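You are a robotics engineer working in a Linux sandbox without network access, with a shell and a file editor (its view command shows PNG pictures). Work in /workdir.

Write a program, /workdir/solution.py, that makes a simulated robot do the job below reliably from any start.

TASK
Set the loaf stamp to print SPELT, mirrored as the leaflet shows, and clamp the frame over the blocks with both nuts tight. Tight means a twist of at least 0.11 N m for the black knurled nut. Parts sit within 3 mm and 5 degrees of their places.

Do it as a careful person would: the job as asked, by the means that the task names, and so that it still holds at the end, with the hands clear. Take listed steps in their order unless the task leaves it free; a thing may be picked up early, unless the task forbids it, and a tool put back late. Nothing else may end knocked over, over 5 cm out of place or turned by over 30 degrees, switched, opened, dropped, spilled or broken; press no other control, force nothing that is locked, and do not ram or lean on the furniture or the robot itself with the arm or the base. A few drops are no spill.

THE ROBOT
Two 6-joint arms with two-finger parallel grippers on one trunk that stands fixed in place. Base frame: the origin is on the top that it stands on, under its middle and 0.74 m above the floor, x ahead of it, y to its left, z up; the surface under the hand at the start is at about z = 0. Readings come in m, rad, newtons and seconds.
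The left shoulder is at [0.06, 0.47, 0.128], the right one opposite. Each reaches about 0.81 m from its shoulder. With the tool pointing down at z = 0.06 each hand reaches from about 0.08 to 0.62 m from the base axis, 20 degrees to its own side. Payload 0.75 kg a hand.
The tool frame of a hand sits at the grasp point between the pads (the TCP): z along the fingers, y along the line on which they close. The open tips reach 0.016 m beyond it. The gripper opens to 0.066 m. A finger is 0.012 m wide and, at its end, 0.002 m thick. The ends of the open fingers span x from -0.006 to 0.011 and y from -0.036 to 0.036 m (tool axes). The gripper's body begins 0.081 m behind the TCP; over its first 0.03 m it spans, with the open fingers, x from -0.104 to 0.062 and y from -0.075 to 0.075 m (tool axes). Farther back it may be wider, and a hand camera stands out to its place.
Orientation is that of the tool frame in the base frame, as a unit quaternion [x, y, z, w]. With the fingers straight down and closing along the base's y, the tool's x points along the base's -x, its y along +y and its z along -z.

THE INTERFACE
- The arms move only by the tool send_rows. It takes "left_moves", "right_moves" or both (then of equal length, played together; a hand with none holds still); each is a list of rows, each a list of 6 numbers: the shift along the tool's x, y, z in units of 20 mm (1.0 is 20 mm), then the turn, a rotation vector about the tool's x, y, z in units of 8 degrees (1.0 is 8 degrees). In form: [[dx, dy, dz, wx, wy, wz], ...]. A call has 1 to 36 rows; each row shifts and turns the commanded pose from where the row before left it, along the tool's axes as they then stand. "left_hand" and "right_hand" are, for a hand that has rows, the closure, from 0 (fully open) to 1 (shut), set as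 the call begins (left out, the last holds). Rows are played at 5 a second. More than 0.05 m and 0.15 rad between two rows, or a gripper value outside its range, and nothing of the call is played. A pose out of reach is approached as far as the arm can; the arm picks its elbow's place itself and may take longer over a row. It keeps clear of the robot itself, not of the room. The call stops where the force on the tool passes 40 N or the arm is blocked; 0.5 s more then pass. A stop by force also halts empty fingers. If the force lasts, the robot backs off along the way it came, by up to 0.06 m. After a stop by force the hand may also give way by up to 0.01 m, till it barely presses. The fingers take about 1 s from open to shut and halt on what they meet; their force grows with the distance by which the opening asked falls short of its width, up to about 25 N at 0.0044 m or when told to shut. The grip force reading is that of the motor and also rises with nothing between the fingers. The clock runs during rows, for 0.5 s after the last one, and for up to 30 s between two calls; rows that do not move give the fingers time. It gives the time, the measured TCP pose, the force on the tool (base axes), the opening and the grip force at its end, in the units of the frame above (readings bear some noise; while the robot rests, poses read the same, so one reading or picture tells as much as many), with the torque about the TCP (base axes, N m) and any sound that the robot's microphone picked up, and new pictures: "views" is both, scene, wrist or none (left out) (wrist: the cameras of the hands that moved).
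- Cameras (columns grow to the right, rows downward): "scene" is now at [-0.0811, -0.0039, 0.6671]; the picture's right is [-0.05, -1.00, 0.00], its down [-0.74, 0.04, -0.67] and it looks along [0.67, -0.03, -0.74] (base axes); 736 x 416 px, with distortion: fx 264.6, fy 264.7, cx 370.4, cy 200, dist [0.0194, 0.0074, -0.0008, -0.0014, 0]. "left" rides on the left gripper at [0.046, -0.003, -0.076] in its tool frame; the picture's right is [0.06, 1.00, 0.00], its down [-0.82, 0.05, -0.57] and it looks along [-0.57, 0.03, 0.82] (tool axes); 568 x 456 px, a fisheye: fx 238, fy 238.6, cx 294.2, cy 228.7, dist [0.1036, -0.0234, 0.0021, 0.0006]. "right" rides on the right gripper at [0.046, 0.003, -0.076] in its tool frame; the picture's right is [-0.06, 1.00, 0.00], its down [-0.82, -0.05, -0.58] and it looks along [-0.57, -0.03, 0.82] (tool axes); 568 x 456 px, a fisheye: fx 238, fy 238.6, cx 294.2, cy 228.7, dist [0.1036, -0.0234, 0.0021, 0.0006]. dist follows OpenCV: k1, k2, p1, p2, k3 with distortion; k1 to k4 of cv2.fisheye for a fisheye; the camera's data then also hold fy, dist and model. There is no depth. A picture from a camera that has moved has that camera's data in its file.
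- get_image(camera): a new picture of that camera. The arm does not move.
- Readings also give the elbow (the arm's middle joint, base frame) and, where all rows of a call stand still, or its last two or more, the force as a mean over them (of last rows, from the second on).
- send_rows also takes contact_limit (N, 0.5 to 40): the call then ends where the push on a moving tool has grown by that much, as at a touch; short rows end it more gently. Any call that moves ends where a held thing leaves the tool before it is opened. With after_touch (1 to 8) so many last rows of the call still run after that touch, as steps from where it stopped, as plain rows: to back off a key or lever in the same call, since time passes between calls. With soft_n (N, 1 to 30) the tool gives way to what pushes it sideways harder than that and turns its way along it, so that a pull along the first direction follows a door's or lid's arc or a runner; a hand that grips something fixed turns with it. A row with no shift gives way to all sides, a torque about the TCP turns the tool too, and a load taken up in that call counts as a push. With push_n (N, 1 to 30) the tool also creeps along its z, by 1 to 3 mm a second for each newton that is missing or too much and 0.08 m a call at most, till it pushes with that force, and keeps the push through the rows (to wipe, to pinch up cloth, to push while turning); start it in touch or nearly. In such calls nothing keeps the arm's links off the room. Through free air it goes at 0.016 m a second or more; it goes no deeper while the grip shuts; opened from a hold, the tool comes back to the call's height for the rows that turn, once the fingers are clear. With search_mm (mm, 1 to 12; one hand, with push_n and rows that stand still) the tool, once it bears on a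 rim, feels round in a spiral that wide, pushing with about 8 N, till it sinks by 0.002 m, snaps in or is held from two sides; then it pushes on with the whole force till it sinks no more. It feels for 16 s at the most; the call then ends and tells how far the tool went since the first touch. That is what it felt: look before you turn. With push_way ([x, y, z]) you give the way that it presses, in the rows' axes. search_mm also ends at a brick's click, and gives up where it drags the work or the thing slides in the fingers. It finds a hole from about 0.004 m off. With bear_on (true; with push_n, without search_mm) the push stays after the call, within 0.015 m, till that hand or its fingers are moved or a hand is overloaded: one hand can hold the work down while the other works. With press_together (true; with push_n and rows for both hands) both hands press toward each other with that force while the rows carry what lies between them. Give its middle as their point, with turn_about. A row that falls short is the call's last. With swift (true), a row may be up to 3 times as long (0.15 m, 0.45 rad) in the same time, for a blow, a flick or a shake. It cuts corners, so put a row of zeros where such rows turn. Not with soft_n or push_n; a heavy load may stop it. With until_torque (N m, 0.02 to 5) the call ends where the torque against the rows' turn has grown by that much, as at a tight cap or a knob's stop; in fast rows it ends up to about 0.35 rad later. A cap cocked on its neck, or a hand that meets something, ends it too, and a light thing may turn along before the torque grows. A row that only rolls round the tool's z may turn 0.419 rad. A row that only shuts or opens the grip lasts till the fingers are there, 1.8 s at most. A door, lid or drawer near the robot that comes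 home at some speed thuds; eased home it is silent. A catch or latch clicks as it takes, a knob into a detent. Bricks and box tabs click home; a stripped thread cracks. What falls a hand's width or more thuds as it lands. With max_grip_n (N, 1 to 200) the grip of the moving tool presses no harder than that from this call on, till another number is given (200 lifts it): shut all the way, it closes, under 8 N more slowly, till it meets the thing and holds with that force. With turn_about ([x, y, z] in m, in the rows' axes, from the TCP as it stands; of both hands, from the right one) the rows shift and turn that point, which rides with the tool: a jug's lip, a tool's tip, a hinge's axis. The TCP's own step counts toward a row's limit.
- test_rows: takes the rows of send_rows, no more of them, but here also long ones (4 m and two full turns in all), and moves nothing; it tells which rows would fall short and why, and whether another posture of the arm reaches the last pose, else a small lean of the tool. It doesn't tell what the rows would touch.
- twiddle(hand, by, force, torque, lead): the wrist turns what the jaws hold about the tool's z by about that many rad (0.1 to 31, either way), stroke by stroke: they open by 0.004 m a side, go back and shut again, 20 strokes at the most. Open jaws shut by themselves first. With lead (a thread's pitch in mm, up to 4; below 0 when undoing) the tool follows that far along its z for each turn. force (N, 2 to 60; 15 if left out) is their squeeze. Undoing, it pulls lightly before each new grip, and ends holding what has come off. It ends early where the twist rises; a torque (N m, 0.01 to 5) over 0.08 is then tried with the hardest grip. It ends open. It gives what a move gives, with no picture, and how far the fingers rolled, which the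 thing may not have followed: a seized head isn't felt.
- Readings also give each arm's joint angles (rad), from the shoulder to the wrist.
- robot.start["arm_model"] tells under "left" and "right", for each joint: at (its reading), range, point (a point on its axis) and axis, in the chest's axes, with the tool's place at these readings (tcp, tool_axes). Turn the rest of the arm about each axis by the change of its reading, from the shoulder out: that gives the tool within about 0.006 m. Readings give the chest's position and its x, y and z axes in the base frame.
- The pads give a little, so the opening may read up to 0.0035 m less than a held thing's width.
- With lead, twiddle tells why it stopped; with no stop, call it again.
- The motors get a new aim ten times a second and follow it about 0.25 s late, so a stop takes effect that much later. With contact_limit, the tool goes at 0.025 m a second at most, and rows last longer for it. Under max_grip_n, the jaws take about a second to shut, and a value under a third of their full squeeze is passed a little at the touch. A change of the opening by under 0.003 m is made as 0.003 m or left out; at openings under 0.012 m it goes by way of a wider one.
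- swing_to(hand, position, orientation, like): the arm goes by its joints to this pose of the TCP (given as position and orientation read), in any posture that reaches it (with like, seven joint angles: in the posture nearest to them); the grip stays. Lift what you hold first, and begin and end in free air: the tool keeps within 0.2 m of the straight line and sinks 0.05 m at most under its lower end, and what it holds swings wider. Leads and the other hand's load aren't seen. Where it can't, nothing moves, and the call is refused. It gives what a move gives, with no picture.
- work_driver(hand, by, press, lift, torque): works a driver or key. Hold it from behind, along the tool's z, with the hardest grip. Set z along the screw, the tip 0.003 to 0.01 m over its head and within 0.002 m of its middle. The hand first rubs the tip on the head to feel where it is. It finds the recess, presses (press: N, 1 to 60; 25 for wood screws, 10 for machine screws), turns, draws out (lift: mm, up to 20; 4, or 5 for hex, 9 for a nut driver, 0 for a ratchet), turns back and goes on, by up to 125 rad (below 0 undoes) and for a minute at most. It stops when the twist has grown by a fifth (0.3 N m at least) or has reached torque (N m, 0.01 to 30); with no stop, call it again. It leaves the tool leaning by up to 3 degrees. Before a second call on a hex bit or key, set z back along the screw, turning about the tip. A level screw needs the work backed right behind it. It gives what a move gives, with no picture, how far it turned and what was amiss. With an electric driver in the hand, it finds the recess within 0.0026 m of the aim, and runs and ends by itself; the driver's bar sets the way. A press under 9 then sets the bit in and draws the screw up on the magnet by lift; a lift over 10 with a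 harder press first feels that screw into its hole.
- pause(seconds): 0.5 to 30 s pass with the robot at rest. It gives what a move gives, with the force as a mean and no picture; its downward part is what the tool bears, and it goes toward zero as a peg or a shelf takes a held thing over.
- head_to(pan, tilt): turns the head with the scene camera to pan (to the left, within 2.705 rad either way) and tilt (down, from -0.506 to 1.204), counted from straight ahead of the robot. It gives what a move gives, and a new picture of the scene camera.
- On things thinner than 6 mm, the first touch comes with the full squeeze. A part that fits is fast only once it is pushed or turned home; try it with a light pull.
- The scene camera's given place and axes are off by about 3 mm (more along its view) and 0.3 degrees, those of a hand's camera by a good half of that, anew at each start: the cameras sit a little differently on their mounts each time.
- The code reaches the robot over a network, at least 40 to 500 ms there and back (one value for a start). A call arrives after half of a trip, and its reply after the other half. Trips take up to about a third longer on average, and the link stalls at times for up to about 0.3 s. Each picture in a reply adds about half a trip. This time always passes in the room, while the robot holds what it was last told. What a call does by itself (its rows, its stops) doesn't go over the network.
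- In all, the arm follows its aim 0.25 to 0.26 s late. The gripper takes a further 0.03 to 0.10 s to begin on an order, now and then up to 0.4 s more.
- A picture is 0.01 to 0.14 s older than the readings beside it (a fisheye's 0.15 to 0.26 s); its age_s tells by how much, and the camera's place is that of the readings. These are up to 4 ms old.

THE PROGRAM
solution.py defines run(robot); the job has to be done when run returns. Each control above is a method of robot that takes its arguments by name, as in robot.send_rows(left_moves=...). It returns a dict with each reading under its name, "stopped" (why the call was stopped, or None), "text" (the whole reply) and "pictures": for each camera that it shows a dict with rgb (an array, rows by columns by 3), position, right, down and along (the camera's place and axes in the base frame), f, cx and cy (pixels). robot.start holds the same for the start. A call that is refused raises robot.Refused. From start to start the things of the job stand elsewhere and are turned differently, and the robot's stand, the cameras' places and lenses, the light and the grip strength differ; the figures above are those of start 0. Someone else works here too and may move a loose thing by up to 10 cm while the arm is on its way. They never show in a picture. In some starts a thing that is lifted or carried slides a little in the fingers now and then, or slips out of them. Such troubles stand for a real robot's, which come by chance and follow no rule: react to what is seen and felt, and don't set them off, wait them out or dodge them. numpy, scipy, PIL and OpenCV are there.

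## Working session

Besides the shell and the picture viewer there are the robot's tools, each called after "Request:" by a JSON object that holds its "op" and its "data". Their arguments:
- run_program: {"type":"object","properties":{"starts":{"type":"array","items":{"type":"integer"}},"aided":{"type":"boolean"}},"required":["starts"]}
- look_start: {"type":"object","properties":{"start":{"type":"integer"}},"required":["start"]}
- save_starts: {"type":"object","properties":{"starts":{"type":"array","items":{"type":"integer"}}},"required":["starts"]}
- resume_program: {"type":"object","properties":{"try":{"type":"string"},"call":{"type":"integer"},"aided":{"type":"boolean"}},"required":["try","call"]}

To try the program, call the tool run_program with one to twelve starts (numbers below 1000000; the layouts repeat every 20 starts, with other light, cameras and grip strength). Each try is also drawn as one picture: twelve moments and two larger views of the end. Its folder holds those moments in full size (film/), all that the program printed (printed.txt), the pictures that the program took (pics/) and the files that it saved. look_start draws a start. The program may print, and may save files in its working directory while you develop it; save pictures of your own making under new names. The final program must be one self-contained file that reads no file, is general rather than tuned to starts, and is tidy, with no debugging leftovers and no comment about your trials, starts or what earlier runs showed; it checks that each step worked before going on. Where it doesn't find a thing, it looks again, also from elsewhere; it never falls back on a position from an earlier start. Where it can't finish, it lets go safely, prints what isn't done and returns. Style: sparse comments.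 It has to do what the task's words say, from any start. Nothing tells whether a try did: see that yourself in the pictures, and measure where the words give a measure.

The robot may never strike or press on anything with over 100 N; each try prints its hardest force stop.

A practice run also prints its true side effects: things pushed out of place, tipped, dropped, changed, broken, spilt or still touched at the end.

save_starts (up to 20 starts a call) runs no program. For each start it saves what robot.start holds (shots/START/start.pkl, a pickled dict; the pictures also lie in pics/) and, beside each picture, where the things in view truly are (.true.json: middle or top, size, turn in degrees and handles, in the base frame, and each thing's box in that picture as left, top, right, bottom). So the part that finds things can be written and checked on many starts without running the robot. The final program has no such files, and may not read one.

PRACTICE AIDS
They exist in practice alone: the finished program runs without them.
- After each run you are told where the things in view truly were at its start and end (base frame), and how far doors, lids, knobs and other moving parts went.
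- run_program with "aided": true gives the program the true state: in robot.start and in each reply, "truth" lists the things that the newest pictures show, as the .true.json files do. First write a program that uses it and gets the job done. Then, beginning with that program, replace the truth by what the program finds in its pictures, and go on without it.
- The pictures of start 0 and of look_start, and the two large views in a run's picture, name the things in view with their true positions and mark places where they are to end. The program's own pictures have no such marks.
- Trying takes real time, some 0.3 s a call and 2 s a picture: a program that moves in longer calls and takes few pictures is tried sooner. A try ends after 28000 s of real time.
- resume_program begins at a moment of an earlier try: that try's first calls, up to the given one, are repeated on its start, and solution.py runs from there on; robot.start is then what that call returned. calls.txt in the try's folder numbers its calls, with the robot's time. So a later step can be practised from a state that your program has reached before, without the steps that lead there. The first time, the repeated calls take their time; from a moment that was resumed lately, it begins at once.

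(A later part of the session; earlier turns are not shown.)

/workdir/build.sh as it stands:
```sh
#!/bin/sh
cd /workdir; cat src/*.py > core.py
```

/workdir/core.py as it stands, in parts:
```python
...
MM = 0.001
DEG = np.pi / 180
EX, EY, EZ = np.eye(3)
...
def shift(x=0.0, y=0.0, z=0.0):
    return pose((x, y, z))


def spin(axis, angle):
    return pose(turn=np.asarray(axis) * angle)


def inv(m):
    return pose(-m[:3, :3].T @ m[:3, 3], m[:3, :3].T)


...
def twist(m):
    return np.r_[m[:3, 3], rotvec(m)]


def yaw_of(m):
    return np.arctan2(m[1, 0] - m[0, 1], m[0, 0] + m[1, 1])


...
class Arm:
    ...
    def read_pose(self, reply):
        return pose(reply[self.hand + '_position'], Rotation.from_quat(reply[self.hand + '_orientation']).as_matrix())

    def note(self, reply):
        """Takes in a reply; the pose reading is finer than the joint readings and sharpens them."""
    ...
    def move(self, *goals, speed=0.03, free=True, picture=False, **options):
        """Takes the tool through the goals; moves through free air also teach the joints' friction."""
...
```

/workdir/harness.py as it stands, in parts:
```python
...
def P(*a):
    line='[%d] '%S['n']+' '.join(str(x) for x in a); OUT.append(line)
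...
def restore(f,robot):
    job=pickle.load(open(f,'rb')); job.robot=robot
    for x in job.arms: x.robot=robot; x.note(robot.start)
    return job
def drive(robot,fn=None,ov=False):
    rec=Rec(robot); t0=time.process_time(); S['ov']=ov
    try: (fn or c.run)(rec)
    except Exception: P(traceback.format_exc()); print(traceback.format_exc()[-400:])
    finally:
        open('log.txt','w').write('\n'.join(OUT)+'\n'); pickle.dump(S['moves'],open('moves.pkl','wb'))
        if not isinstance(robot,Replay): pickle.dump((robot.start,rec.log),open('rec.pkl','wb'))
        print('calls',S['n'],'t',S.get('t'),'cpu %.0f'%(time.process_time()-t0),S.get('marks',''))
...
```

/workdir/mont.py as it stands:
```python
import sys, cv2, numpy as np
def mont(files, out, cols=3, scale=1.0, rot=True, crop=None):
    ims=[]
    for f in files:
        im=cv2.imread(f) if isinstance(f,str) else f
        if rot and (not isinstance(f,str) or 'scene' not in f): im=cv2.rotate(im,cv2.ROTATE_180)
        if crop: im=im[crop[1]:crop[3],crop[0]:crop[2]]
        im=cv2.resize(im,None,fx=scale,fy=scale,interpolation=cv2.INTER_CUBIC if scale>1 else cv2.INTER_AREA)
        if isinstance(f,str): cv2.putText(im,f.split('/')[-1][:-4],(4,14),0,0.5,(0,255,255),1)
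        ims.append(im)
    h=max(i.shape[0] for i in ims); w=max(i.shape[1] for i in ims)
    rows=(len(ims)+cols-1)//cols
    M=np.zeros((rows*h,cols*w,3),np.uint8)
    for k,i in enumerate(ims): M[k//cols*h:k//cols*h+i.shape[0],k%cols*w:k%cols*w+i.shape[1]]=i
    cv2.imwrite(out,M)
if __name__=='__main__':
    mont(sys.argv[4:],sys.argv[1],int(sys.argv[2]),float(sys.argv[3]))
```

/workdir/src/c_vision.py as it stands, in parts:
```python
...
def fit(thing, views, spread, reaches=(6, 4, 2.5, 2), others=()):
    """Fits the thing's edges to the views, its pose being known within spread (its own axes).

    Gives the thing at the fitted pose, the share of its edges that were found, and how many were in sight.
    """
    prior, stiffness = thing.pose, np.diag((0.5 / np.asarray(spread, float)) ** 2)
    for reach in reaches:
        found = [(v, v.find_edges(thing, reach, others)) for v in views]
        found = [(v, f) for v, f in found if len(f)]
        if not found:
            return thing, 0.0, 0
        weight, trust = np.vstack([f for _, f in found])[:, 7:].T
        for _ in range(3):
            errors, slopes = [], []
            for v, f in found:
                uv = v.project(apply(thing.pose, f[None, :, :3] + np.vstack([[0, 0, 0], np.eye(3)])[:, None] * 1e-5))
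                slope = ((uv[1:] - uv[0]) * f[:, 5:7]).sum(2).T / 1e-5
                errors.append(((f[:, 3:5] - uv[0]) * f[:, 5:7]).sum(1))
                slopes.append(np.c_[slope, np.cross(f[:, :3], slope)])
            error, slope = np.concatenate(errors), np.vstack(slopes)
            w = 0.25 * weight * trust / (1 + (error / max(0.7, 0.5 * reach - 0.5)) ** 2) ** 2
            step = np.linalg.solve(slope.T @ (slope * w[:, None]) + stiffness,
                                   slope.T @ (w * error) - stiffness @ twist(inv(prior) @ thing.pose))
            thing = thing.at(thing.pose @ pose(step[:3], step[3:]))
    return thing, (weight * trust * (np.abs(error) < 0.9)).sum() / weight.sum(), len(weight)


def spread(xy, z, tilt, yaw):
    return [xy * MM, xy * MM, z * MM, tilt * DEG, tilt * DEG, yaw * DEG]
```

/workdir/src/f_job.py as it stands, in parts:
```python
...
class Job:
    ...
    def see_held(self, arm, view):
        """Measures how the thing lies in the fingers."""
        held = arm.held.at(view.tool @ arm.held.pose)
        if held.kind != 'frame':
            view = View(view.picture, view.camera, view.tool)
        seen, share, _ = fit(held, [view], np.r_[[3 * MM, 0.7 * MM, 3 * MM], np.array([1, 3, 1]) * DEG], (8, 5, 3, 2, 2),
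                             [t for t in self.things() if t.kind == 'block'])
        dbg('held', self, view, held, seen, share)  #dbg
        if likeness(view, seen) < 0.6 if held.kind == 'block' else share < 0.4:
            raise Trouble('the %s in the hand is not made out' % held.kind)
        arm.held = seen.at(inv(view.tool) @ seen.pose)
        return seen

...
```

View /tmp/m.png

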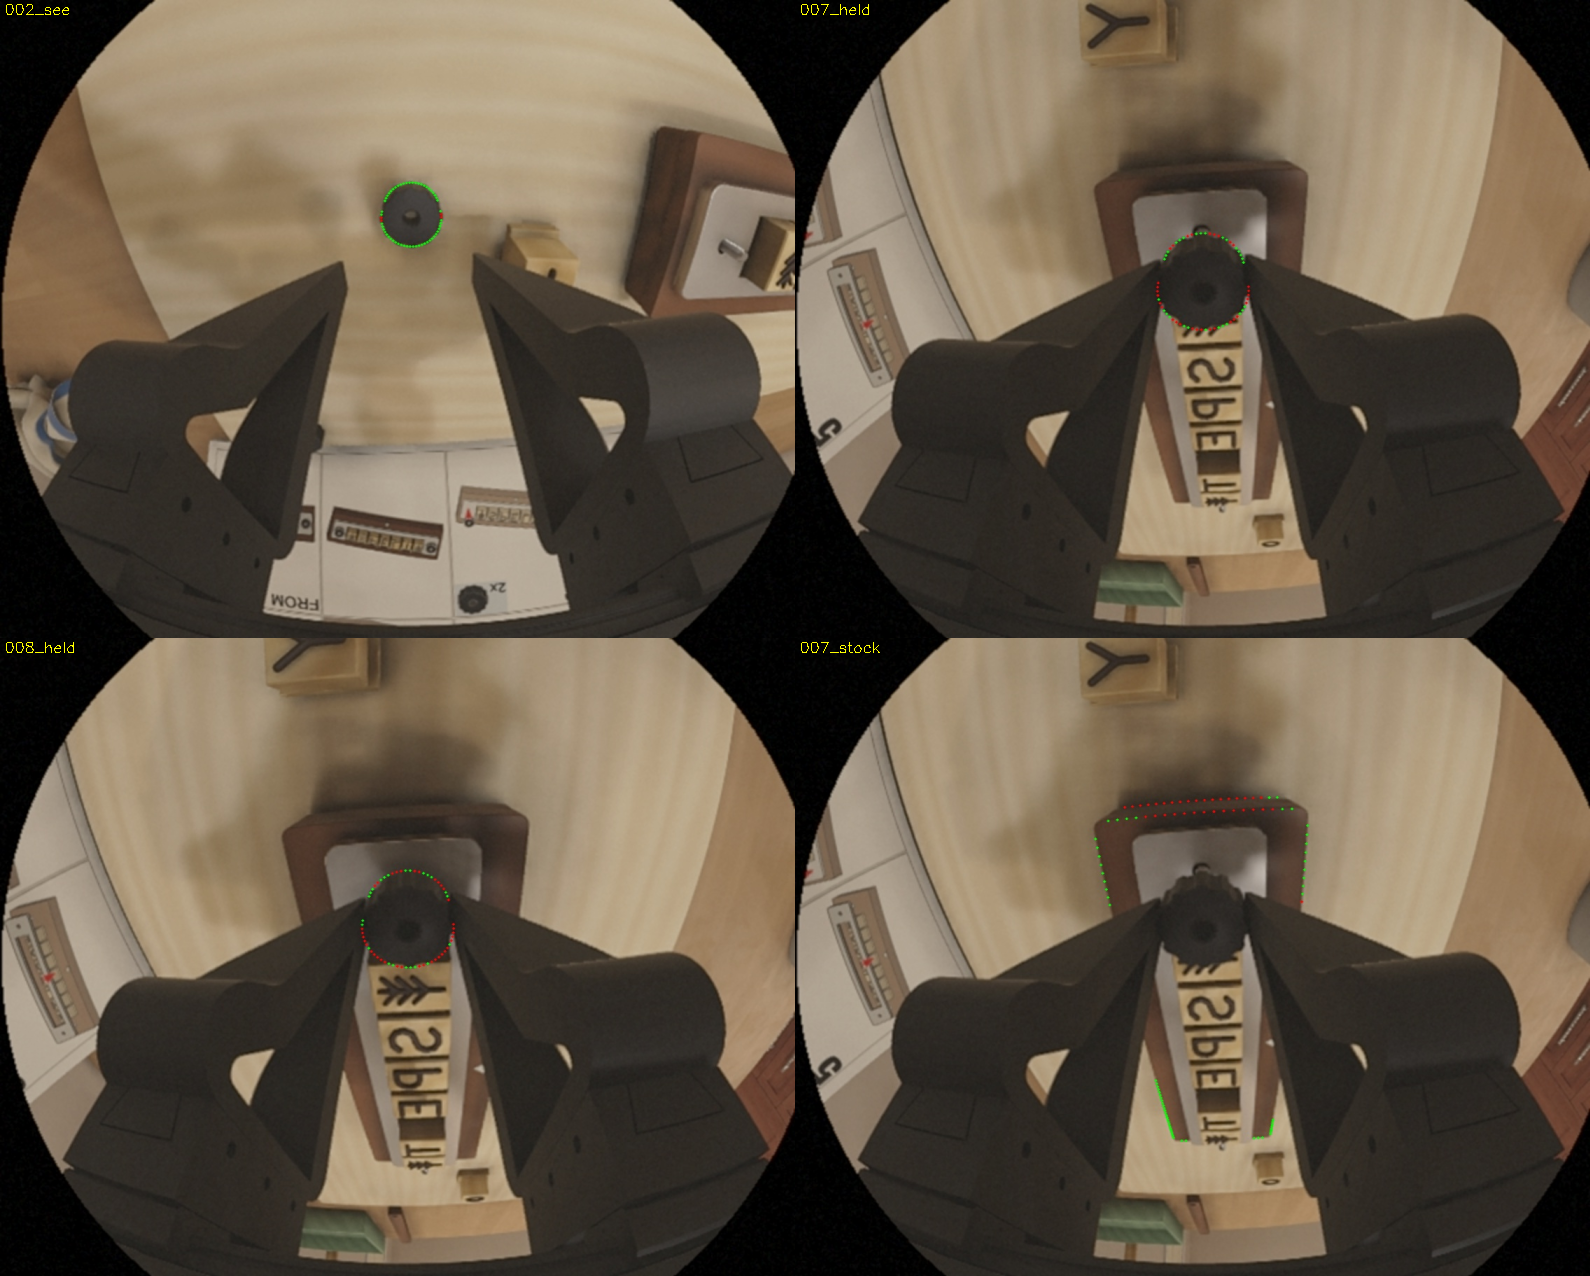

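```bash
cd /workdir; python3 - <<'EOF'
p='src/c_vision.py'; s=open(p).read()
s=s.replace("    prior, stiffness = thing.pose, np.diag((0.5 / np.asarray(spread, float)) ** 2)\n","    prior, stiffness = thing.pose, np.diag((0.5 / np.asarray(spread, float)) ** 2)\n    slack = 2.0 if thing.kind == 'nut' else 0.9\n")
s=s.replace("max(0.7, 0.5 * reach - 0.5)","max(slack - 0.2, 0.5 * reach - 0.5)").replace("(np.abs(error) < 0.9)).sum()","(np.abs(error) < slack)).sum()")
open(p,'w').write(s)
p='src/f_job.py'; s=open(p).read()
s=s.replace("np.r_[[3 * MM, 0.7 * MM, 3 * MM], np.array([1, 3, 1]) * DEG], (8, 5, 3, 2, 2),","np.r_[[3 * MM, 0.7 * MM, 3 * MM], np.array([1, 3, 1]) * DEG] if held.kind != 'nut' else spread(3, 0.5, 1, 0.01), (8, 5, 3, 2, 2) if held.kind != 'nut' else (8, 5, 4, 4),")
open(p,'w').write(s)
EOF
./build.sh
```

```text
(no output)
```

Request:
{"op": "resume_program", "data": {"try": "runs/013_start3", "call": 163, "aided": true}}

```text
start 3: the program ran to its end; ended at 705 s after 19 calls; force stops 0; side effects: ls frame is still touched; ls nut1 is still touched; picture: runs/015_start3/film.png
truly, at the start (base frame, m): walnut stamp stock middle [0.365, 0.07, 0.038], turned -90.0 degrees; letter-p block middle [0.31, 0.27, 0.031], turned -90.0 degrees; wheat-ear block middle [0.398, 0.241, 0.031], turned 85.0 degrees; letter-t block middle [0.404, 0.363, 0.03], turned 76.0 degrees; letter-l block middle [0.31, -0.13, 0.03], turned -88.0 degrees; wheat-ear block middle [0.318, -0.242, 0.031], turned 170.0 degrees; letter-s block middle [0.418, -0.295, 0.031], turned -25.0 degrees; letter-e block middle [0.441, 0.315, 0.03], turned 84.0 degrees; keeper frame middle [0.49, 0.136, 0.016], turned 96.0 degrees; black knurled nut middle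 [0.363, -0.185, 0.019], turned 114.0 degrees; black knurled nut middle [0.518, -0.273, 0.019], turned -9.0 degrees; letter-y block middle [0.39, -0.13, 0.031], turned -94.0 degrees; loaf stamp board middle [0.37, 0.07, 0.006], turned -90.0 degrees; loaf stamp leaflet middle [0.645, -0.17, 0.133], turned -90.0 degrees; letter-o block middle [0.31, 0.335, 0.031], turned -93.0 degrees
truly, at the end (base frame, m): walnut stamp stock middle [0.365, 0.072, 0.038], turned -90.0 degrees; letter-p block middle [0.364, 0.044, 0.053], turned -90.0 degrees; wheat-ear block middle [0.365, 0.155, 0.053], turned -90.0 degrees; letter-t block middle [0.365, 0.127, 0.052], turned -90.0 degrees; letter-l block middle [0.288, 0.103, 0.03], turned -90.0 degrees; wheat-ear block middle [0.364, -0.012, 0.053], turned -90.0 degrees; letter-s block middle [0.364, 0.016, 0.053], turned -90.0 degrees; letter-e block middle [0.364, 0.072, 0.052], turned -90.0 degrees; keeper frame middle [0.364, 0.072, 0.048], turned -91.0 degrees; black knurled nut middle [0.364, -0.044, 0.064], turned -167.0 degrees; black knurled nut middle [0.518, -0.273, 0.019], turned -9.0 degrees; letter-y block middle [0.39, -0.13, 0.031], turned -94.0 degrees; loaf stamp board middle [0.37, 0.07, 0.006], turned -90.0 degrees; letter-o block middle [0.31, 0.335, 0.031], turned -93.0 degrees; loaf stamp leaflet middle [0.645, -0.17, 0.133], turned -90.0 degrees; dark trug handle middle [0.425, 0.69, 0.008], turned -90.0 degrees
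yaw 180.0
calls 19 t None cpu 1 [('hover', 9)]
```

```bash
cd /workdir/runs/015_start3; cat log.txt | cut -c1-420 | grep -v "joint angles\|chest\|elbow\|left_" | head -70; ls pics | tail; python3 ../../mont.py /tmp/m.png 3 0.9 $(ls pics/*right.png | tail -6)
```

```text
[0] PLAN nut None at [ 367. -188.   11.] right turn 0 lean 0 cost 0.0 to [366. -49.  52.] final
[2]   see nut None 1.00  True black knur d[ 3.7 -2.9 -1. ] yaw 66.0 tilt 0.0/0
[5]   grip w 25.5 miss [ 0.1 -0.9  0.2]
[5] PRINT yaw 180.0
[6]   held 0.63  [ 0.3 -0.3  0.1][0.  0.1 0. ] black knur d[ 1.4 -2.3 -1. ] yaw 66.9 tilt 0.2/1
[6]   stock 0.88 97 [-0.9  1.5 -0.2][ 0.2 -0.  -0.1] walnut sta d[ 2.5 -1.6 -0.2] yaw 0.1 tilt 0.2/0
[7]   held 0.50  [ 0.1 -0.2  0.2][-0.2  0.2 -0. ] black knur d[ 1.1 -2.3 -0.7] yaw 66.9 tilt 0.4/1
[7]   stock 0.88 94 [ 0.9 -0.8 -0.5][ 0.1 -0.3  0. ] walnut sta d[ 1.6 -2.5 -0.5] yaw 0.1 tilt 0.3/0
[9]   hover [ 0.2 -0.4 17.8][ 0.  -0.1 -0.2] F [-0.5, 0.4, -1.1]
[9] checkpoint hover
[10]   hover [ 0.  -1.  12.4][-0.1 -0.1  0.1] F [0.4, 0.0, -0.9]
[11]   hover [ 0.9 -0.3  5.2][0.1 0.  0.1] F [2.2, 4.8, -0.3]
[12] t: 582.0
right_position: [0.3801, -0.0615, 0.0699]
right_orientation: [0.875, 0.482, -0.026, 0.031]
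right_contact_force: [-3.9, -13.5, -0.5]
right_mean force: [-4.73, -12.71, 0.48]
right_ft_torque: [0.18, -0.12, 0.06]
right_width: 0.0649
right_finger_force: 0.1
head pan, tilt: [0.0, 0.951]
fingers rolled: 3.334
strokes: 4
[12]   hover [-5.1 -8.3  0.8][  0.1  -0.7 149.5] F [-3.9, -13.5, -0.5]
[14] t: 631.4
right_position: [0.372, -0.0552, 0.0721]
right_orientation: [0.807, 0.589, -0.028, 0.025]
right_contact_force: [6.9, 9.5, 6.4]
right_ft_torque: [-0.21, 0.08, 0.04]
right_width: 0.0257
right_finger_force: 15.8
head pan, tilt: [0.0, 0.951]
fingers rolled: 1.379
strokes: 4
stopped: the arm has no room for the strokes
[14]   hover [1.4 0.4 3.1][ -0.4  -1.1 164.1] F [6.9, 9.5, 6.4]
[16] t: 701.9
right_position: [0.3764, -0.0602, 0.0657]
right_orientation: [0.874, 0.485, -0.03, 0.028]
right_contact_force: [1.8, 0.2, 5.5]
right_mean force: [2.2, -0.04, 4.97]
right_ft_torque: [-0.12, -0.06, 0.01]
right_width: 0.0436
right_finger_force: 13.2
head pan, tilt: [0.0, 0.951]
fingers rolled: 1.414
strokes: 3
stopped: the grip shut on nothing
[16]   hover [-3.7 -4.4 -3.4][  0.2  -1.5 149.8] F [1.8, 0.2, 5.5]
[18] t: 704.7
right_position: [0.3758, -0.0612, 0.0656]
right_orientation: [0.873, 0.485, -0.032, 0.031]
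right_contact_force: [-1.8, -5.6, 1.9]
right_mean force: [-1.27, -5.02, 2.31]
right_ft_torque: [0.11, -0.15, 0.05]
right_width: 0.0431
right_finger_force: 17.9
head pan, tilt: [0.0, 0.951]
fingers rolled: 0.0
strokes: 0
stopped: the jaws are shut, and hold nothing
[18]   hover [-4.9 -3.7 -3.5][  0.8  -1.4 149.9] F [-1.8, -5.6, 1.9]
219_right.json
219_right.png
222_right.json
222_right.png
225_right.json
225_right.png
228_right.json
228_right.png
230_right.json
230_right.png
```

View /tmp/m.png

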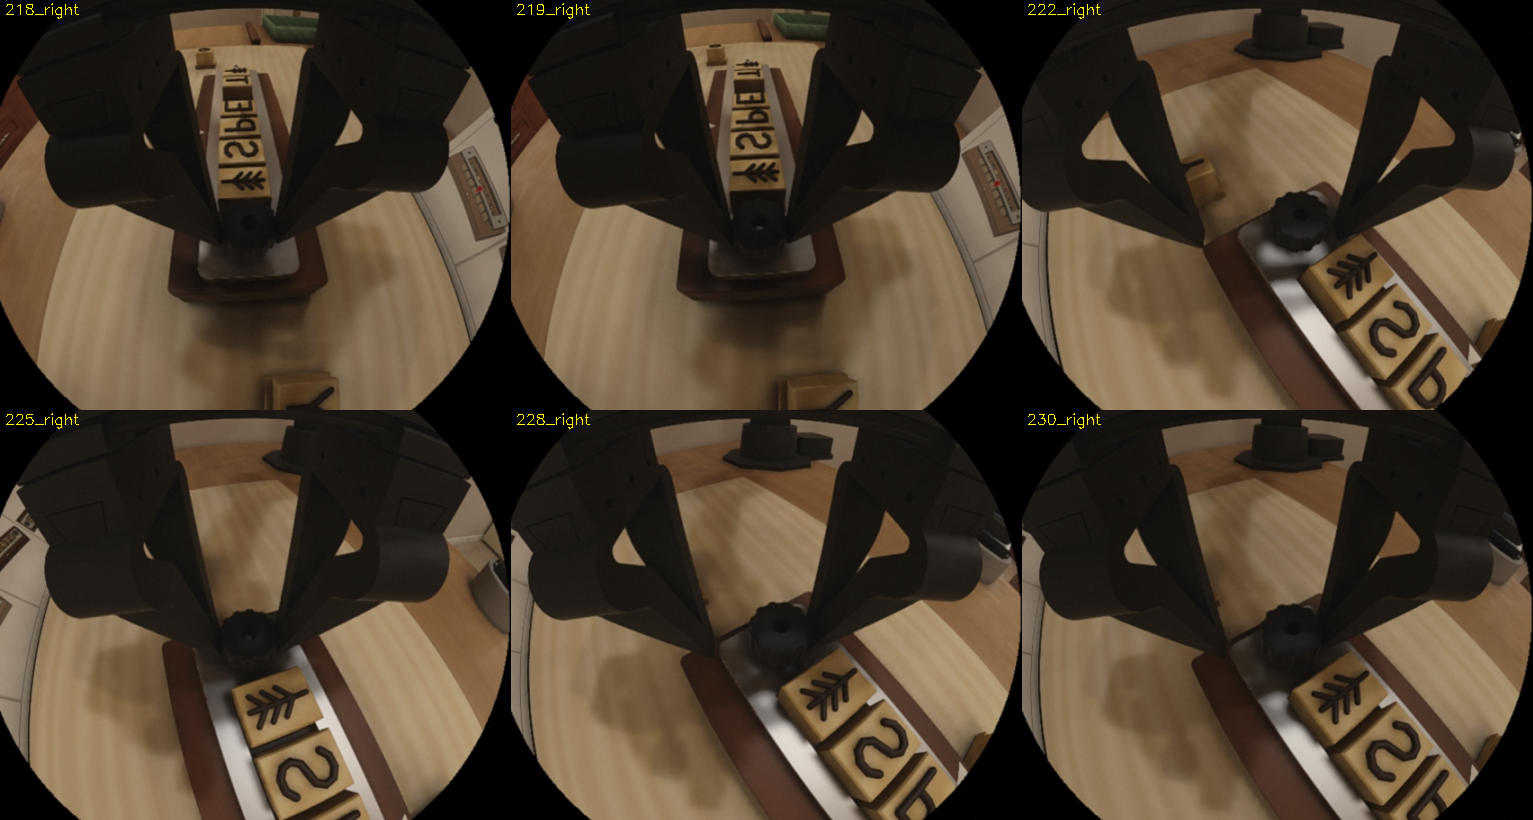

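```bash
cd /workdir; 
cat > solution.py <<'EOF'
import sys
sys.path.insert(0,'/workdir')
import harness as h, core as c, numpy as np
from core import *
def go(robot):
    self=h.restore('/workdir/runs/015_start3/job_hover.pkl',robot)
    arm,tool,goal=self.arm,self.tool,self.goal
    def state(tag):
        r=arm.reply; d=twist(inv(tool@arm.held.pose)@arm.tool()@arm.held.pose)
        lag=yaw_of(inv(arm.read_pose(r))@arm.command) if arm.command is not None else np.nan
        h.P(tag,'d',d[:3]*1e3,'yaw %.1f'%(d[5]/DEG),'lag %.1f'%(lag*1e3),'w %.1f'%(arm.width*1e3),'f',r[arm.hand+'_finger_force'],'F',r[arm.hand+'_contact_force'],'T',r[arm.hand+'_ft_torque'],r['stopped'],r.get('sound',''))
    def truth():
        r=robot.get_image(camera=arm.hand)
        for t in r['truth']:
            if 'nut' in t['name'] and t['centre'][2]>0.04 or 'stock' in t['name']: h.P('   ',t['name'][:8],t['centre'],t['yaw'],t['tilt'], {k:v for k,v in t.items() if k not in('name','centre','yaw','tilt','box','size','top')})
    for z in (0.010,0.005,0.002,-0.002):
        arm.move(shift(z=z) @ tool, speed=0.004, free=False); state('down %.0f'%(z*1e3))
    truth()
    def roll(a,step,wait=0,**o):
        n=int(abs(a)/step)+1
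        arm.command=arm.command@spin(EZ,a)
        arm.note(robot.send_rows(**{arm.hand+'_moves':[[0]*6]*wait+[[0,0,0,0,0,a/n/(8*DEG)]]*n},**o))
    roll(35*DEG,0.14); state('first'); truth()
    for k in range(40):
        roll(-70*DEG,0.4,3,**{arm.hand+'_hand':1-32/66}); state('back')
        roll(70*DEG,0.14,4,**{arm.hand+'_hand':1},max_grip_n=12); state('on %d'%k)
        if k%4==0: truth()
        if abs(arm.reply[arm.hand+'_ft_torque'][2])>0.2 or arm.reply['stopped']: break
    truth(); h.P(arm.reply['text'])
def run(robot):
    h.drive(robot,go,ov=True)
EOF
```

```text
(no output)
```

Request:
{"op": "resume_program", "data": {"try": "runs/015_start3", "call": 172, "aided": true}}

```text
start 3: the program ran to its end; ended at 729 s after 85 calls; force stops 0; side effects: ls nut1 is still touched; picture: runs/016_start3/film.png
truly, at the start (base frame, m): walnut stamp stock middle [0.365, 0.07, 0.038], turned -90.0 degrees; letter-p block middle [0.31, 0.27, 0.031], turned -90.0 degrees; wheat-ear block middle [0.398, 0.241, 0.031], turned 85.0 degrees; letter-t block middle [0.404, 0.363, 0.03], turned 76.0 degrees; letter-l block middle [0.31, -0.13, 0.03], turned -88.0 degrees; wheat-ear block middle [0.318, -0.242, 0.031], turned 170.0 degrees; letter-s block middle [0.418, -0.295, 0.031], turned -25.0 degrees; letter-e block middle [0.441, 0.315, 0.03], turned 84.0 degrees; keeper frame middle [0.49, 0.136, 0.016], turned 96.0 degrees; black knurled nut middle [0.363, -0.185, 0.019], turned 114.0 degrees; black knurled nut middle [0.518, -0.273, 0.019], turned -9.0 degrees; letter-y block middle [0.39, -0.13, 0.031], turned -94.0 degrees; loaf stamp board middle [0.37, 0.07, 0.006], turned -90.0 degrees; loaf stamp leaflet middle [0.645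, -0.17, 0.133], turned -90.0 degrees; letter-o block middle [0.31, 0.335, 0.031], turned -93.0 degrees
truly, at the end (base frame, m): walnut stamp stock middle [0.371, 0.081, 0.038], turned -89.0 degrees; letter-p block middle [0.371, 0.053, 0.053], turned -89.0 degrees; wheat-ear block middle [0.369, 0.165, 0.053], turned -89.0 degrees; letter-t block middle [0.37, 0.137, 0.052], turned -89.0 degrees; letter-l block middle [0.288, 0.103, 0.03], turned -90.0 degrees; wheat-ear block middle [0.372, -0.003, 0.053], turned -89.0 degrees; letter-s block middle [0.372, 0.025, 0.053], turned -89.0 degrees; letter-e block middle [0.371, 0.081, 0.052], turned -89.0 degrees; keeper frame middle [0.371, 0.081, 0.048], turned -89.0 degrees; black knurled nut middle [0.373, -0.035, 0.058], turned 173.0 degrees; black knurled nut middle [0.518, -0.273, 0.019], turned -9.0 degrees; letter-y block middle [0.39, -0.13, 0.031], turned -94.0 degrees; loaf stamp board middle [0.37, 0.07, 0.006], turned -90.0 degrees; letter-o block middle [0.31, 0.335, 0.031], turned -93.0 degrees; loaf stamp leaflet middle [0.645, -0.17, 0.133], turned -90.0 degrees; dark trug handle middle [0.425, 0.69, 0.008], turned -90.0 degrees
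calls 85 t None cpu 0
```

```bash
cd /workdir/runs/016_start3; cat log.txt | cut -c1-200 | grep -v "joint angles\|chest\|elbow\|left_" | head -130
```

```text
[1] down 10 d [ 0.6 -1.  11.8] yaw 0.1 lag 2.4 w 25.5 f 32.5 F [1.5, 2.6, 0.1] T [-0.09, 0.08, -0.02] None 
[2] down 5 d [ 0.9 -0.1  5. ] yaw 0.2 lag 3.4 w 25.5 f 32.9 F [-3.1, -3.7, -5.1] T [0.17, -0.36, 0.04] None 
[3] down 2 d [ 1.2 -0.5  5.1] yaw 0.0 lag 0.2 w 25.5 f 32.6 F [-0.3, 0.9, -0.2] T [-0.05, 0.03, -0.04] None 
[4] down -2 d [ 1.2 -0.5  5. ] yaw 0.0 lag -0.3 w 25.5 f 32.7 F [1.0, 2.7, 4.2] T [0.0, 0.11, -0.05] None 
[5]     walnut s [0.365, 0.07, 0.038] -90.0 0 {'foot_top_z': [0.012, 0.064]}
[5]     black kn [0.366, -0.046, 0.064] -157.0 0 {'foot_top_z': [0.058, 0.071]}
[6] first d [ 0.4 -0.5  5. ] yaw -34.5 lag 7.0 w 25.5 f 33.3 F [0.0, -0.9, 1.0] T [-0.02, -0.01, 0.03] None 
[7]     walnut s [0.365, 0.07, 0.038] -90.0 0 {'foot_top_z': [0.012, 0.064]}
[7]     black kn [0.365, -0.046, 0.064] 168.0 0 {'foot_top_z': [0.058, 0.071]}
[8] back d [ 2.  -2.5  4.2] yaw 34.8 lag -4.8 w 31.7 f 0.1 F [0.9, 1.3, 1.5] T [-0.1, 0.02, 0.02] None 
[9] on 0 d [ 0.5 -0.7  4. ] yaw -34.6 lag 5.2 w 25.7 f 9.6 F [-4.5, -7.4, -0.4] T [0.23, -0.18, 0.01] None 
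[10]     walnut s [0.366, 0.07, 0.038] -90.0 0 {'foot_top_z': [0.012, 0.064]}
[10]     black kn [0.366, -0.046, 0.064] 100.0 0 {'foot_top_z': [0.058, 0.071]}
[11] back d [ 1.9 -2.5  4.2] yaw 34.3 lag -13.7 w 31.7 f 0.1 F [-1.4, -0.9, 1.0] T [0.02, -0.05, 0.0] None 
[12] on 1 d [ 0.4 -1.4  4. ] yaw -34.6 lag 5.2 w 26.4 f 10.0 F [-2.4, -5.3, 0.0] T [0.14, -0.16, 0.04] None 
[13] back d [ 0.8 -3.4  3.8] yaw 34.5 lag -11.0 w 32.3 f 0.0 F [-1.7, -3.0, -0.7] T [0.08, -0.06, -0.02] None 
[14] on 2 d [-0.4 -1.1  3.4] yaw -34.5 lag 8.9 w 26.4 f 9.6 F [0.4, -0.5, 1.1] T [-0.17, -0.13, 0.01] None 
[15] back d [ 0.6 -2.7  3.5] yaw 34.3 lag -13.6 w 32.3 f 0.1 F [-4.3, -6.2, -2.5] T [0.13, -0.16, 0.01] None 
[16] on 3 d [-0.2 -1.3  3.3] yaw -34.4 lag 8.8 w 25.5 f 10.0 F [3.0, 3.7, 2.9] T [-0.23, -0.08, 0.07] None 
[17] back d [ 0.5 -2.4  3.4] yaw 34.4 lag -11.8 w 31.7 f 0.1 F [-3.3, -4.0, 0.1] T [0.04, -0.07, -0.02] None 
[18] on 4 d [-0.2 -1.1  3.2] yaw -34.6 lag 5.2 w 26.2 f 9.7 F [-5.4, -8.4, -1.5] T [0.15, -0.24, 0.01] None 
[19]     walnut s [0.366, 0.07, 0.038] -90.0 0 {'foot_top_z': [0.012, 0.064]}
[19]     black kn [0.367, -0.046, 0.064] -179.0 0 {'foot_top_z': [0.057, 0.07]}
[20] back d [ 0.3 -2.6  2.9] yaw 34.0 lag -18.0 w 32.1 f 0.0 F [0.4, -0.4, 0.7] T [-0.04, 0.09, 0.0] None 
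[21] on 5 d [ 0.2 -0.1  1.9] yaw -34.6 lag 5.3 w 26.2 f 9.9 F [-3.8, -4.5, 0.2] T [0.0, -0.26, 0.06] None 
[22] back d [ 0.4 -2.   2.2] yaw 34.2 lag -13.6 w 32.1 f 0.0 F [-2.2, -4.5, -0.6] T [0.08, 0.01, -0.01] None 
[23] on 6 d [-0.3 -0.2  2. ] yaw -34.6 lag 5.3 w 25.5 f 9.7 F [0.4, 0.8, 0.1] T [-0.14, -0.11, 0.03] None 
[24] back d [ 0.4 -1.5  1.8] yaw 34.2 lag -15.3 w 31.7 f 0.0 F [-4.2, -5.7, -1.6] T [0.18, -0.13, 0.01] None 
[25] on 7 d [-0.2 -0.2  1.8] yaw -34.7 lag 4.4 w 26.4 f 9.5 F [2.0, 2.2, 2.3] T [-0.11, 0.09, 0.03] None 
[26] back d [ 0.2 -1.8  2. ] yaw 34.2 lag -15.3 w 32.3 f 0.1 F [-6.9, -9.2, -3.1] T [0.18, -0.09, 0.02] None 
[27] on 8 d [-0.3 -0.2  2. ] yaw -34.7 lag 4.4 w 26.2 f 9.6 F [1.5, 2.4, 2.3] T [-0.21, 0.02, 0.01] None 
[28]     walnut s [0.366, 0.07, 0.038] -90.0 0 {'foot_top_z': [0.012, 0.064]}
[28]     black kn [0.366, -0.046, 0.063] -100.0 0 {'foot_top_z': [0.056, 0.069]}
[29] back d [ 0.8 -2.1  3.4] yaw 34.2 lag -15.3 w 32.1 f 0.1 F [-3.2, -4.6, -0.7] T [-0.2, 0.06, 0.0] None 
[30] on 9 d [ 0.1 -0.7  3.3] yaw -34.9 lag 0.8 w 25.5 f 9.7 F [4.8, 6.3, 6.7] T [-0.2, 0.16, 0.02] None 
[31] back d [ 1.3 -2.4  2.6] yaw 34.1 lag -15.3 w 31.7 f 0.1 F [-1.1, -2.5, -0.4] T [0.16, -0.15, -0.02] None 
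[32] on 10 d [ 0.2 -1.   2.5] yaw -34.8 lag 2.6 w 26.2 f 9.9 F [0.5, -0.5, -0.3] T [-0.11, -0.15, 0.06] None 
[33] back d [ 0.8 -2.4  2.9] yaw 34.0 lag -18.0 w 32.1 f 0.0 F [-3.7, -5.9, -1.9] T [0.13, -0.05, -0.01] None 
[34] on 11 d [-0.2 -1.   2.5] yaw -34.9 lag -0.1 w 26.4 f 9.8 F [3.9, 4.2, 4.8] T [-0.2, 0.09, 0.01] None 
[35] back d [ 1.  -2.6  2.6] yaw 34.4 lag -10.9 w 32.3 f 0.1 F [-1.6, -2.1, -0.9] T [0.14, -0.17, 0.05] None 
[36] on 12 d [-0.  -0.6  2.5] yaw -34.8 lag 2.6 w 25.5 f 9.7 F [-7.4, -9.5, -0.3] T [0.15, -0.29, 0.02] None 
[37]     walnut s [0.366, 0.071, 0.038] -90.0 0 {'foot_top_z': [0.012, 0.064]}
[37]     black kn [0.366, -0.045, 0.062] -19.0 0 {'foot_top_z': [0.055, 0.068]}
[38] back d [ 0.9 -2.1  2.2] yaw 34.3 lag -13.6 w 31.7 f 0.0 F [-1.4, -2.4, -1.2] T [0.15, -0.13, 0.02] None 
[39] on 13 d [-0.2 -0.3  2.1] yaw -34.8 lag 2.6 w 26.2 f 10.0 F [-1.9, -1.8, 0.1] T [-0.15, -0.11, 0.05] None 
[40] back d [ 0.4 -2.   2.2] yaw 34.6 lag -6.3 w 32.1 f 0.0 F [-0.6, -0.4, 0.2] T [-0.11, 0.05, 0.03] None 
[41] on 14 d [ 0.2 -0.5  2. ] yaw -34.8 lag 2.6 w 26.4 f 10.0 F [6.5, 9.7, 7.1] T [-0.19, 0.13, 0.01] None 
[42] back d [-0.  -2.3  2.1] yaw 34.1 lag -18.0 w 32.3 f 0.0 F [-3.1, -4.1, -1.0] T [0.05, 0.01, 0.0] None 
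[43] on 15 d [ 0.4 -0.4  2.5] yaw -34.8 lag 2.6 w 25.7 f 9.6 F [-4.9, -6.7, 0.4] T [0.18, -0.22, 0.06] None 
[44] back d [ 0.8 -1.3  2.3] yaw 34.2 lag -15.3 w 31.7 f 0.0 F [-5.9, -8.6, -2.2] T [0.15, -0.11, 0.0] None 
[45] on 16 d [ 0.6 -0.3  2.4] yaw -35.0 lag -0.1 w 26.2 f 9.8 F [-3.7, -5.7, -2.3] T [0.14, -0.21, 0.0] None 
[46]     walnut s [0.366, 0.071, 0.038] -90.0 0 {'foot_top_z': [0.012, 0.064]}
[46]     black kn [0.366, -0.045, 0.061] 62.0 0 {'foot_top_z': [0.055, 0.068]}
[47] back d [ 1.7 -1.9  2.5] yaw 34.4 lag -10.9 w 32.1 f 0.0 F [0.8, 1.3, 0.4] T [-0.03, -0.04, 0.06] None 
[48] on 17 d [ 0.5 -0.3  2.5] yaw -34.9 lag 0.8 w 26.4 f 9.8 F [-3.7, -5.9, 0.0] T [0.22, -0.18, 0.05] None 
[49] back d [ 0.8 -2.3  2.5] yaw 34.2 lag -15.4 w 32.3 f 0.1 F [2.6, 3.3, 1.3] T [-0.12, 0.13, -0.03] None 
[50] on 18 d [ 0.5 -0.1  2.3] yaw -35.2 lag -4.5 w 25.7 f 9.1 F [0.2, 0.0, 0.3] T [0.2, -0.15, -0.02] None 
[51] back d [ 1.1 -1.9  2.5] yaw 34.2 lag -15.3 w 31.7 f 0.1 F [-0.3, 0.3, 0.4] T [-0.11, 0.08, -0.04] None 
[52] on 19 d [ 0.7 -0.7  2.2] yaw -34.9 lag 0.8 w 26.2 f 9.1 F [0.9, 0.7, 0.9] T [-0.08, 0.0, 0.02] None 
[53] back d [ 1.1 -2.   2.9] yaw 34.3 lag -11.8 w 32.1 f 0.1 F [4.0, 4.7, 1.8] T [-0.14, 0.11, 0.0] None 
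[54] on 20 d [ 0.3 -0.6  1.8] yaw -35.0 lag -1.9 w 26.4 f 9.5 F [0.2, 0.3, -0.4] T [-0.1, -0.16, 0.02] None 
[55]     walnut s [0.366, 0.071, 0.038] -90.0 0 {'foot_top_z': [0.012, 0.064]}
[55]     black kn [0.366, -0.045, 0.06] 141.0 0 {'foot_top_z': [0.054, 0.067]}
[56] back d [ 0.9 -1.9  2.4] yaw 34.2 lag -15.3 w 32.3 f 0.1 F [1.6, 1.5, 0.9] T [-0.22, 0.07, 0.02] None 
[57] on 21 d [ 0.1 -0.5  2.4] yaw -34.9 lag 2.6 w 25.5 f 10.0 F [-2.4, -3.4, 0.2] T [-0.19, -0.09, 0.03] None 
[58] back d [ 1.  -2.7  2.2] yaw 34.1 lag -18.1 w 31.7 f 0.2 F [-0.2, 0.9, -0.1] T [0.13, -0.05, 0.0] None 
[59] on 22 d [-0.2 -0.4  1.9] yaw -35.0 lag -0.1 w 26.2 f 9.9 F [1.1, 0.6, -0.5] T [-0.13, -0.08, 0.01] None 
[60] back d [ 0.1 -1.9  2.1] yaw 34.0 lag -18.0 w 32.1 f 0.0 F [-5.2, -8.2, -1.6] T [0.21, -0.12, 0.03] None 
[61] on 23 d [ 0.1 -0.4  2. ] yaw -35.2 lag -3.7 w 26.4 f 10.1 F [0.2, 0.3, -0.9] T [-0.14, 0.02, 0.05] None 
[62] back d [ 1.1 -2.8  2.7] yaw 33.9 lag -20.8 w 32.3 f 0.0 F [3.5, 4.6, 2.3] T [-0.17, 0.09, 0.01] None 
[63] on 24 d [ 0.3 -0.7  2.3] yaw -34.9 lag 2.6 w 25.5 f 10.2 F [1.9, 1.4, 1.1] T [-0.13, 0.0, 0.05] None 
[64]     walnut s [0.366, 0.071, 0.038] -90.0 0 {'foot_top_z': [0.012, 0.064]}
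[64]     black kn [0.367, -0.045, 0.06] -138.0 0 {'foot_top_z': [0.053, 0.066]}
[65] back d [ 0.5 -2.   3. ] yaw 33.9 lag -20.7 w 31.7 f 0.1 F [-6.7, -9.7, -2.9] T [0.16, -0.08, -0.03] None 
[66] on 25 d [ 0.5 -1.1  2.7] yaw -35.1 lag -3.7 w 26.2 f 10.1 F [1.2, 0.5, -0.1] T [-0.1, -0.01, -0.03] None 
[67] back d [ 1.5 -2.8  3. ] yaw 33.8 lag -22.6 w 32.1 f 0.1 F [1.9, 1.3, 0.2] T [0.07, -0.02, -0.01] None 
[68] on 26 d [ 0.5 -1.1  2.7] yaw -35.2 lag -4.6 w 26.4 f 10.1 F [-6.6, -7.7, -0.3] T [0.18, -0.21, 0.06] None 
[69] back d [ 1.1 -2.6  3.1] yaw 33.7 lag -24.3 w 32.3 f 0.1 F [-4.5, -4.2, -1.0] T [0.03, 0.03, 0.0] None 
[70] on 27 d [ 0.8 -1.   2.6] yaw -34.8 lag 2.5 w 25.5 f 9.6 F [3.2, 4.6, 1.0] T [-0.22, -0.06, 0.05] None 
[71] back d [ 1.5 -2.6  3.1] yaw 33.7 lag -24.3 w 31.7 f 0.1 F [5.3, 6.2, 1.9] T [-0.12, 0.14, -0.04] None 
[72] on 28 d [ 0.5 -0.6  2.6] yaw -35.2 lag -4.6 w 26.2 f 9.4 F [1.4, 0.1, 0.9] T [-0.15, -0.04, 0.05] None 
[73]     walnut s [0.366, 0.071, 0.038] -90.0 0 {'foot_top_z': [0.012, 0.064]}
[73]     black kn [0.367, -0.045, 0.059] -59.0 0 {'foot_top_z': [0.052, 0.065]}
[74] back d [ 0.6 -2.4  2.7] yaw 33.7 lag -22.5 w 32.1 f 0.1 F [-0.7, -0.6, 0.0] T [-0.03, 0.0, -0.03] None 
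[75] on 29 d [0.1 0.3 2.6] yaw -35.1 lag -1.8 w 26.4 f 9.7 F [1.7, 1.3, 1.4] T [-0.23, 0.11, 0.01] None 
[76] back d [ 1.1 -2.2  2.6] yaw 33.6 lag -24.3 w 32.3 f 0.0 F [-0.1, -1.4, 0.1] T [-0.03, 0.03, 0.0] None 
[77] on 30 d [0.  0.3 2.6] yaw -34.6 lag 5.3 w 26.4 f 12.8 F [-0.7, -0.8, -0.5] T [-0.22, 0.05, 0.14] None 
[78] back d [ 1.2 -1.4  2.6] yaw 33.7 lag -24.2 w 32.3 f 0.1 F [-3.7, -5.2, -1.7] T [0.15, -0.12, 0.0] None 
[79] on 31 d [ 0.7 -0.5  1.7] yaw -34.7 lag 4.3 w 26.4 f 12.2 F [-2.5, -3.3, -0.1] T [0.17, -0.1, 0.18] None 
[80] back d [ 1.3 -1.5  2. ] yaw 33.9 lag -20.7 w 32.3 f 0.0 F [-2.8, -2.8, -1.4] T [0.23, -0.08, 0.05] None 
[81] on 32 d [-0.3  0.3  1.8] yaw -34.5 lag 7.2 w 26.0 f 10.1 F [-2.3, -2.1, 0.8] T [0.05, -0.09, 0.2] None 
[82]     walnut s [0.367, 0.074, 0.038] -90.0 0 {'foot_top_z': [0.012, 0.064]}
[82]     black kn [0.367, -0.042, 0.058] 172.0 0 {'foot_top_z': [0.052, 0.065]}
[83] back d [ 1.  -2.3  1.6] yaw 33.7 lag -24.3 w 31.9 f 0.1 F [4.1, 4.2, 1.0] T [-0.15, 0.08, 0.0] None 
[84] on 33 d [-1.8  1.2  2.2] yaw -35.3 lag -6.1 w 12.8 f 9.9 F [-1.9, -2.8, -0.3] T [0.18, -0.05, -0.02] stopped in row 13 (right hand): the held thing left the tool; the commanded pose is now the me
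[85]     walnut s [0.371, 0.081, 0.038] -89.0 0 {'foot_top_z': [0.012, 0.064]}
[85]     black kn [0.373, -0.035, 0.058] 173.0 0 {'foot_top_z': [0.052, 0.065]}
[85] t: 728.0
right_position: [0.3716, -0.055, 0.0711]
right_orientation: [-0.445, 0.895, -0.03, -0.019]
right_contact_force: [-1.9, -2.8, -0.3]
right_ft_torque: [0.18, -0.05, -0.02]
right_width: 0.0128
right_finger_force: 9.9
right joints allow a turn about the tool's z of: [2.967, -2.967]
head pan, tilt: [0.0, 0.951]
stopped in row 13 (right hand): the held thing left the tool; the commanded pose is now the measured one
```

```bash
cd /workdir; 
cat > solution.py <<'EOF'
import sys
sys.path.insert(0,'/workdir')
import harness as h, core as c, numpy as np
from core import *
def go(robot):
    def truth():
        r=robot.get_image(camera='right')
        return [(t['name'][:5],t['centre'][:2],t['yaw']) for t in r['truth'] if 'nut' in t['name'] and t['centre'][2]>0.04 or 'stock' in t['name']]
    r=robot.send_rows(right_moves=[[0]*6]*6,right_hand=1,max_grip_n=200)
    h.P(r['right_ft_torque'],r['right_finger_force'],truth())
    for k in range(26):
        r=robot.send_rows(right_moves=[[0,0,0,0,0,1/8]]*3+[[0]*6]*4)
        h.P(3*k+3,r['right_ft_torque'][2],'j6',r['right_joint angles'][6],'w',r['right_width'],r['right_finger_force'],r['right_contact_force'],truth(),r['stopped'],[l for l in r['text'].split('\n') if 'sound' in l or 'heard' in l])
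def run(robot):
    h.drive(robot,go,ov=True)
EOF
sed -n '246,250p' runs/016_start3/calls.txt
```

```text
246 697.9 s send_rows
247 701.7 s send_rows
248 704.1 s send_rows
249 708.0 s send_rows
250 710.4 s send_rows
```

Request:
{"op": "resume_program", "data": {"try": "runs/016_start3", "call": 248, "aided": true}}

```text
start 3: the program ran to its end; ended at 774 s after 54 calls; force stops 0; side effects: ls nut1 is still touched; picture: runs/017_start3/film.png
truly, at the start (base frame, m): walnut stamp stock middle [0.365, 0.07, 0.038], turned -90.0 degrees; letter-p block middle [0.31, 0.27, 0.031], turned -90.0 degrees; wheat-ear block middle [0.398, 0.241, 0.031], turned 85.0 degrees; letter-t block middle [0.404, 0.363, 0.03], turned 76.0 degrees; letter-l block middle [0.31, -0.13, 0.03], turned -88.0 degrees; wheat-ear block middle [0.318, -0.242, 0.031], turned 170.0 degrees; letter-s block middle [0.418, -0.295, 0.031], turned -25.0 degrees; letter-e block middle [0.441, 0.315, 0.03], turned 84.0 degrees; keeper frame middle [0.49, 0.136, 0.016], turned 96.0 degrees; black knurled nut middle [0.363, -0.185, 0.019], turned 114.0 degrees; black knurled nut middle [0.518, -0.273, 0.019], turned -9.0 degrees; letter-y block middle [0.39, -0.13, 0.031], turned -94.0 degrees; loaf stamp board middle [0.37, 0.07, 0.006], turned -90.0 degrees; loaf stamp leaflet middle [0.645, -0.17, 0.133], turned -90.0 degrees; letter-o block middle [0.31, 0.335, 0.031], turned -93.0 degrees
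truly, at the end (base frame, m): walnut stamp stock middle [0.366, 0.072, 0.038], turned -90.0 degrees; letter-p block middle [0.365, 0.043, 0.053], turned -90.0 degrees; wheat-ear block middle [0.366, 0.155, 0.053], turned -90.0 degrees; letter-t block middle [0.366, 0.127, 0.052], turned -90.0 degrees; letter-l block middle [0.288, 0.103, 0.03], turned -90.0 degrees; wheat-ear block middle [0.365, -0.012, 0.053], turned -90.0 degrees; letter-s block middle [0.365, 0.015, 0.053], turned -90.0 degrees; letter-e block middle [0.365, 0.071, 0.052], turned -90.0 degrees; keeper frame middle [0.366, 0.071, 0.048], turned -90.0 degrees; black knurled nut middle [0.365, -0.044, 0.058], turned 158.0 degrees; black knurled nut middle [0.518, -0.273, 0.019], turned -9.0 degrees; letter-y block middle [0.39, -0.13, 0.031], turned -94.0 degrees; loaf stamp board middle [0.37, 0.07, 0.006], turned -90.0 degrees; letter-o block middle [0.31, 0.335, 0.031], turned -93.0 degrees; loaf stamp leaflet middle [0.645, -0.17, 0.133], turned -90.0 degrees; dark trug handle middle [0.425, 0.69, 0.008], turned -90.0 degrees
calls 54 t None cpu 0
```

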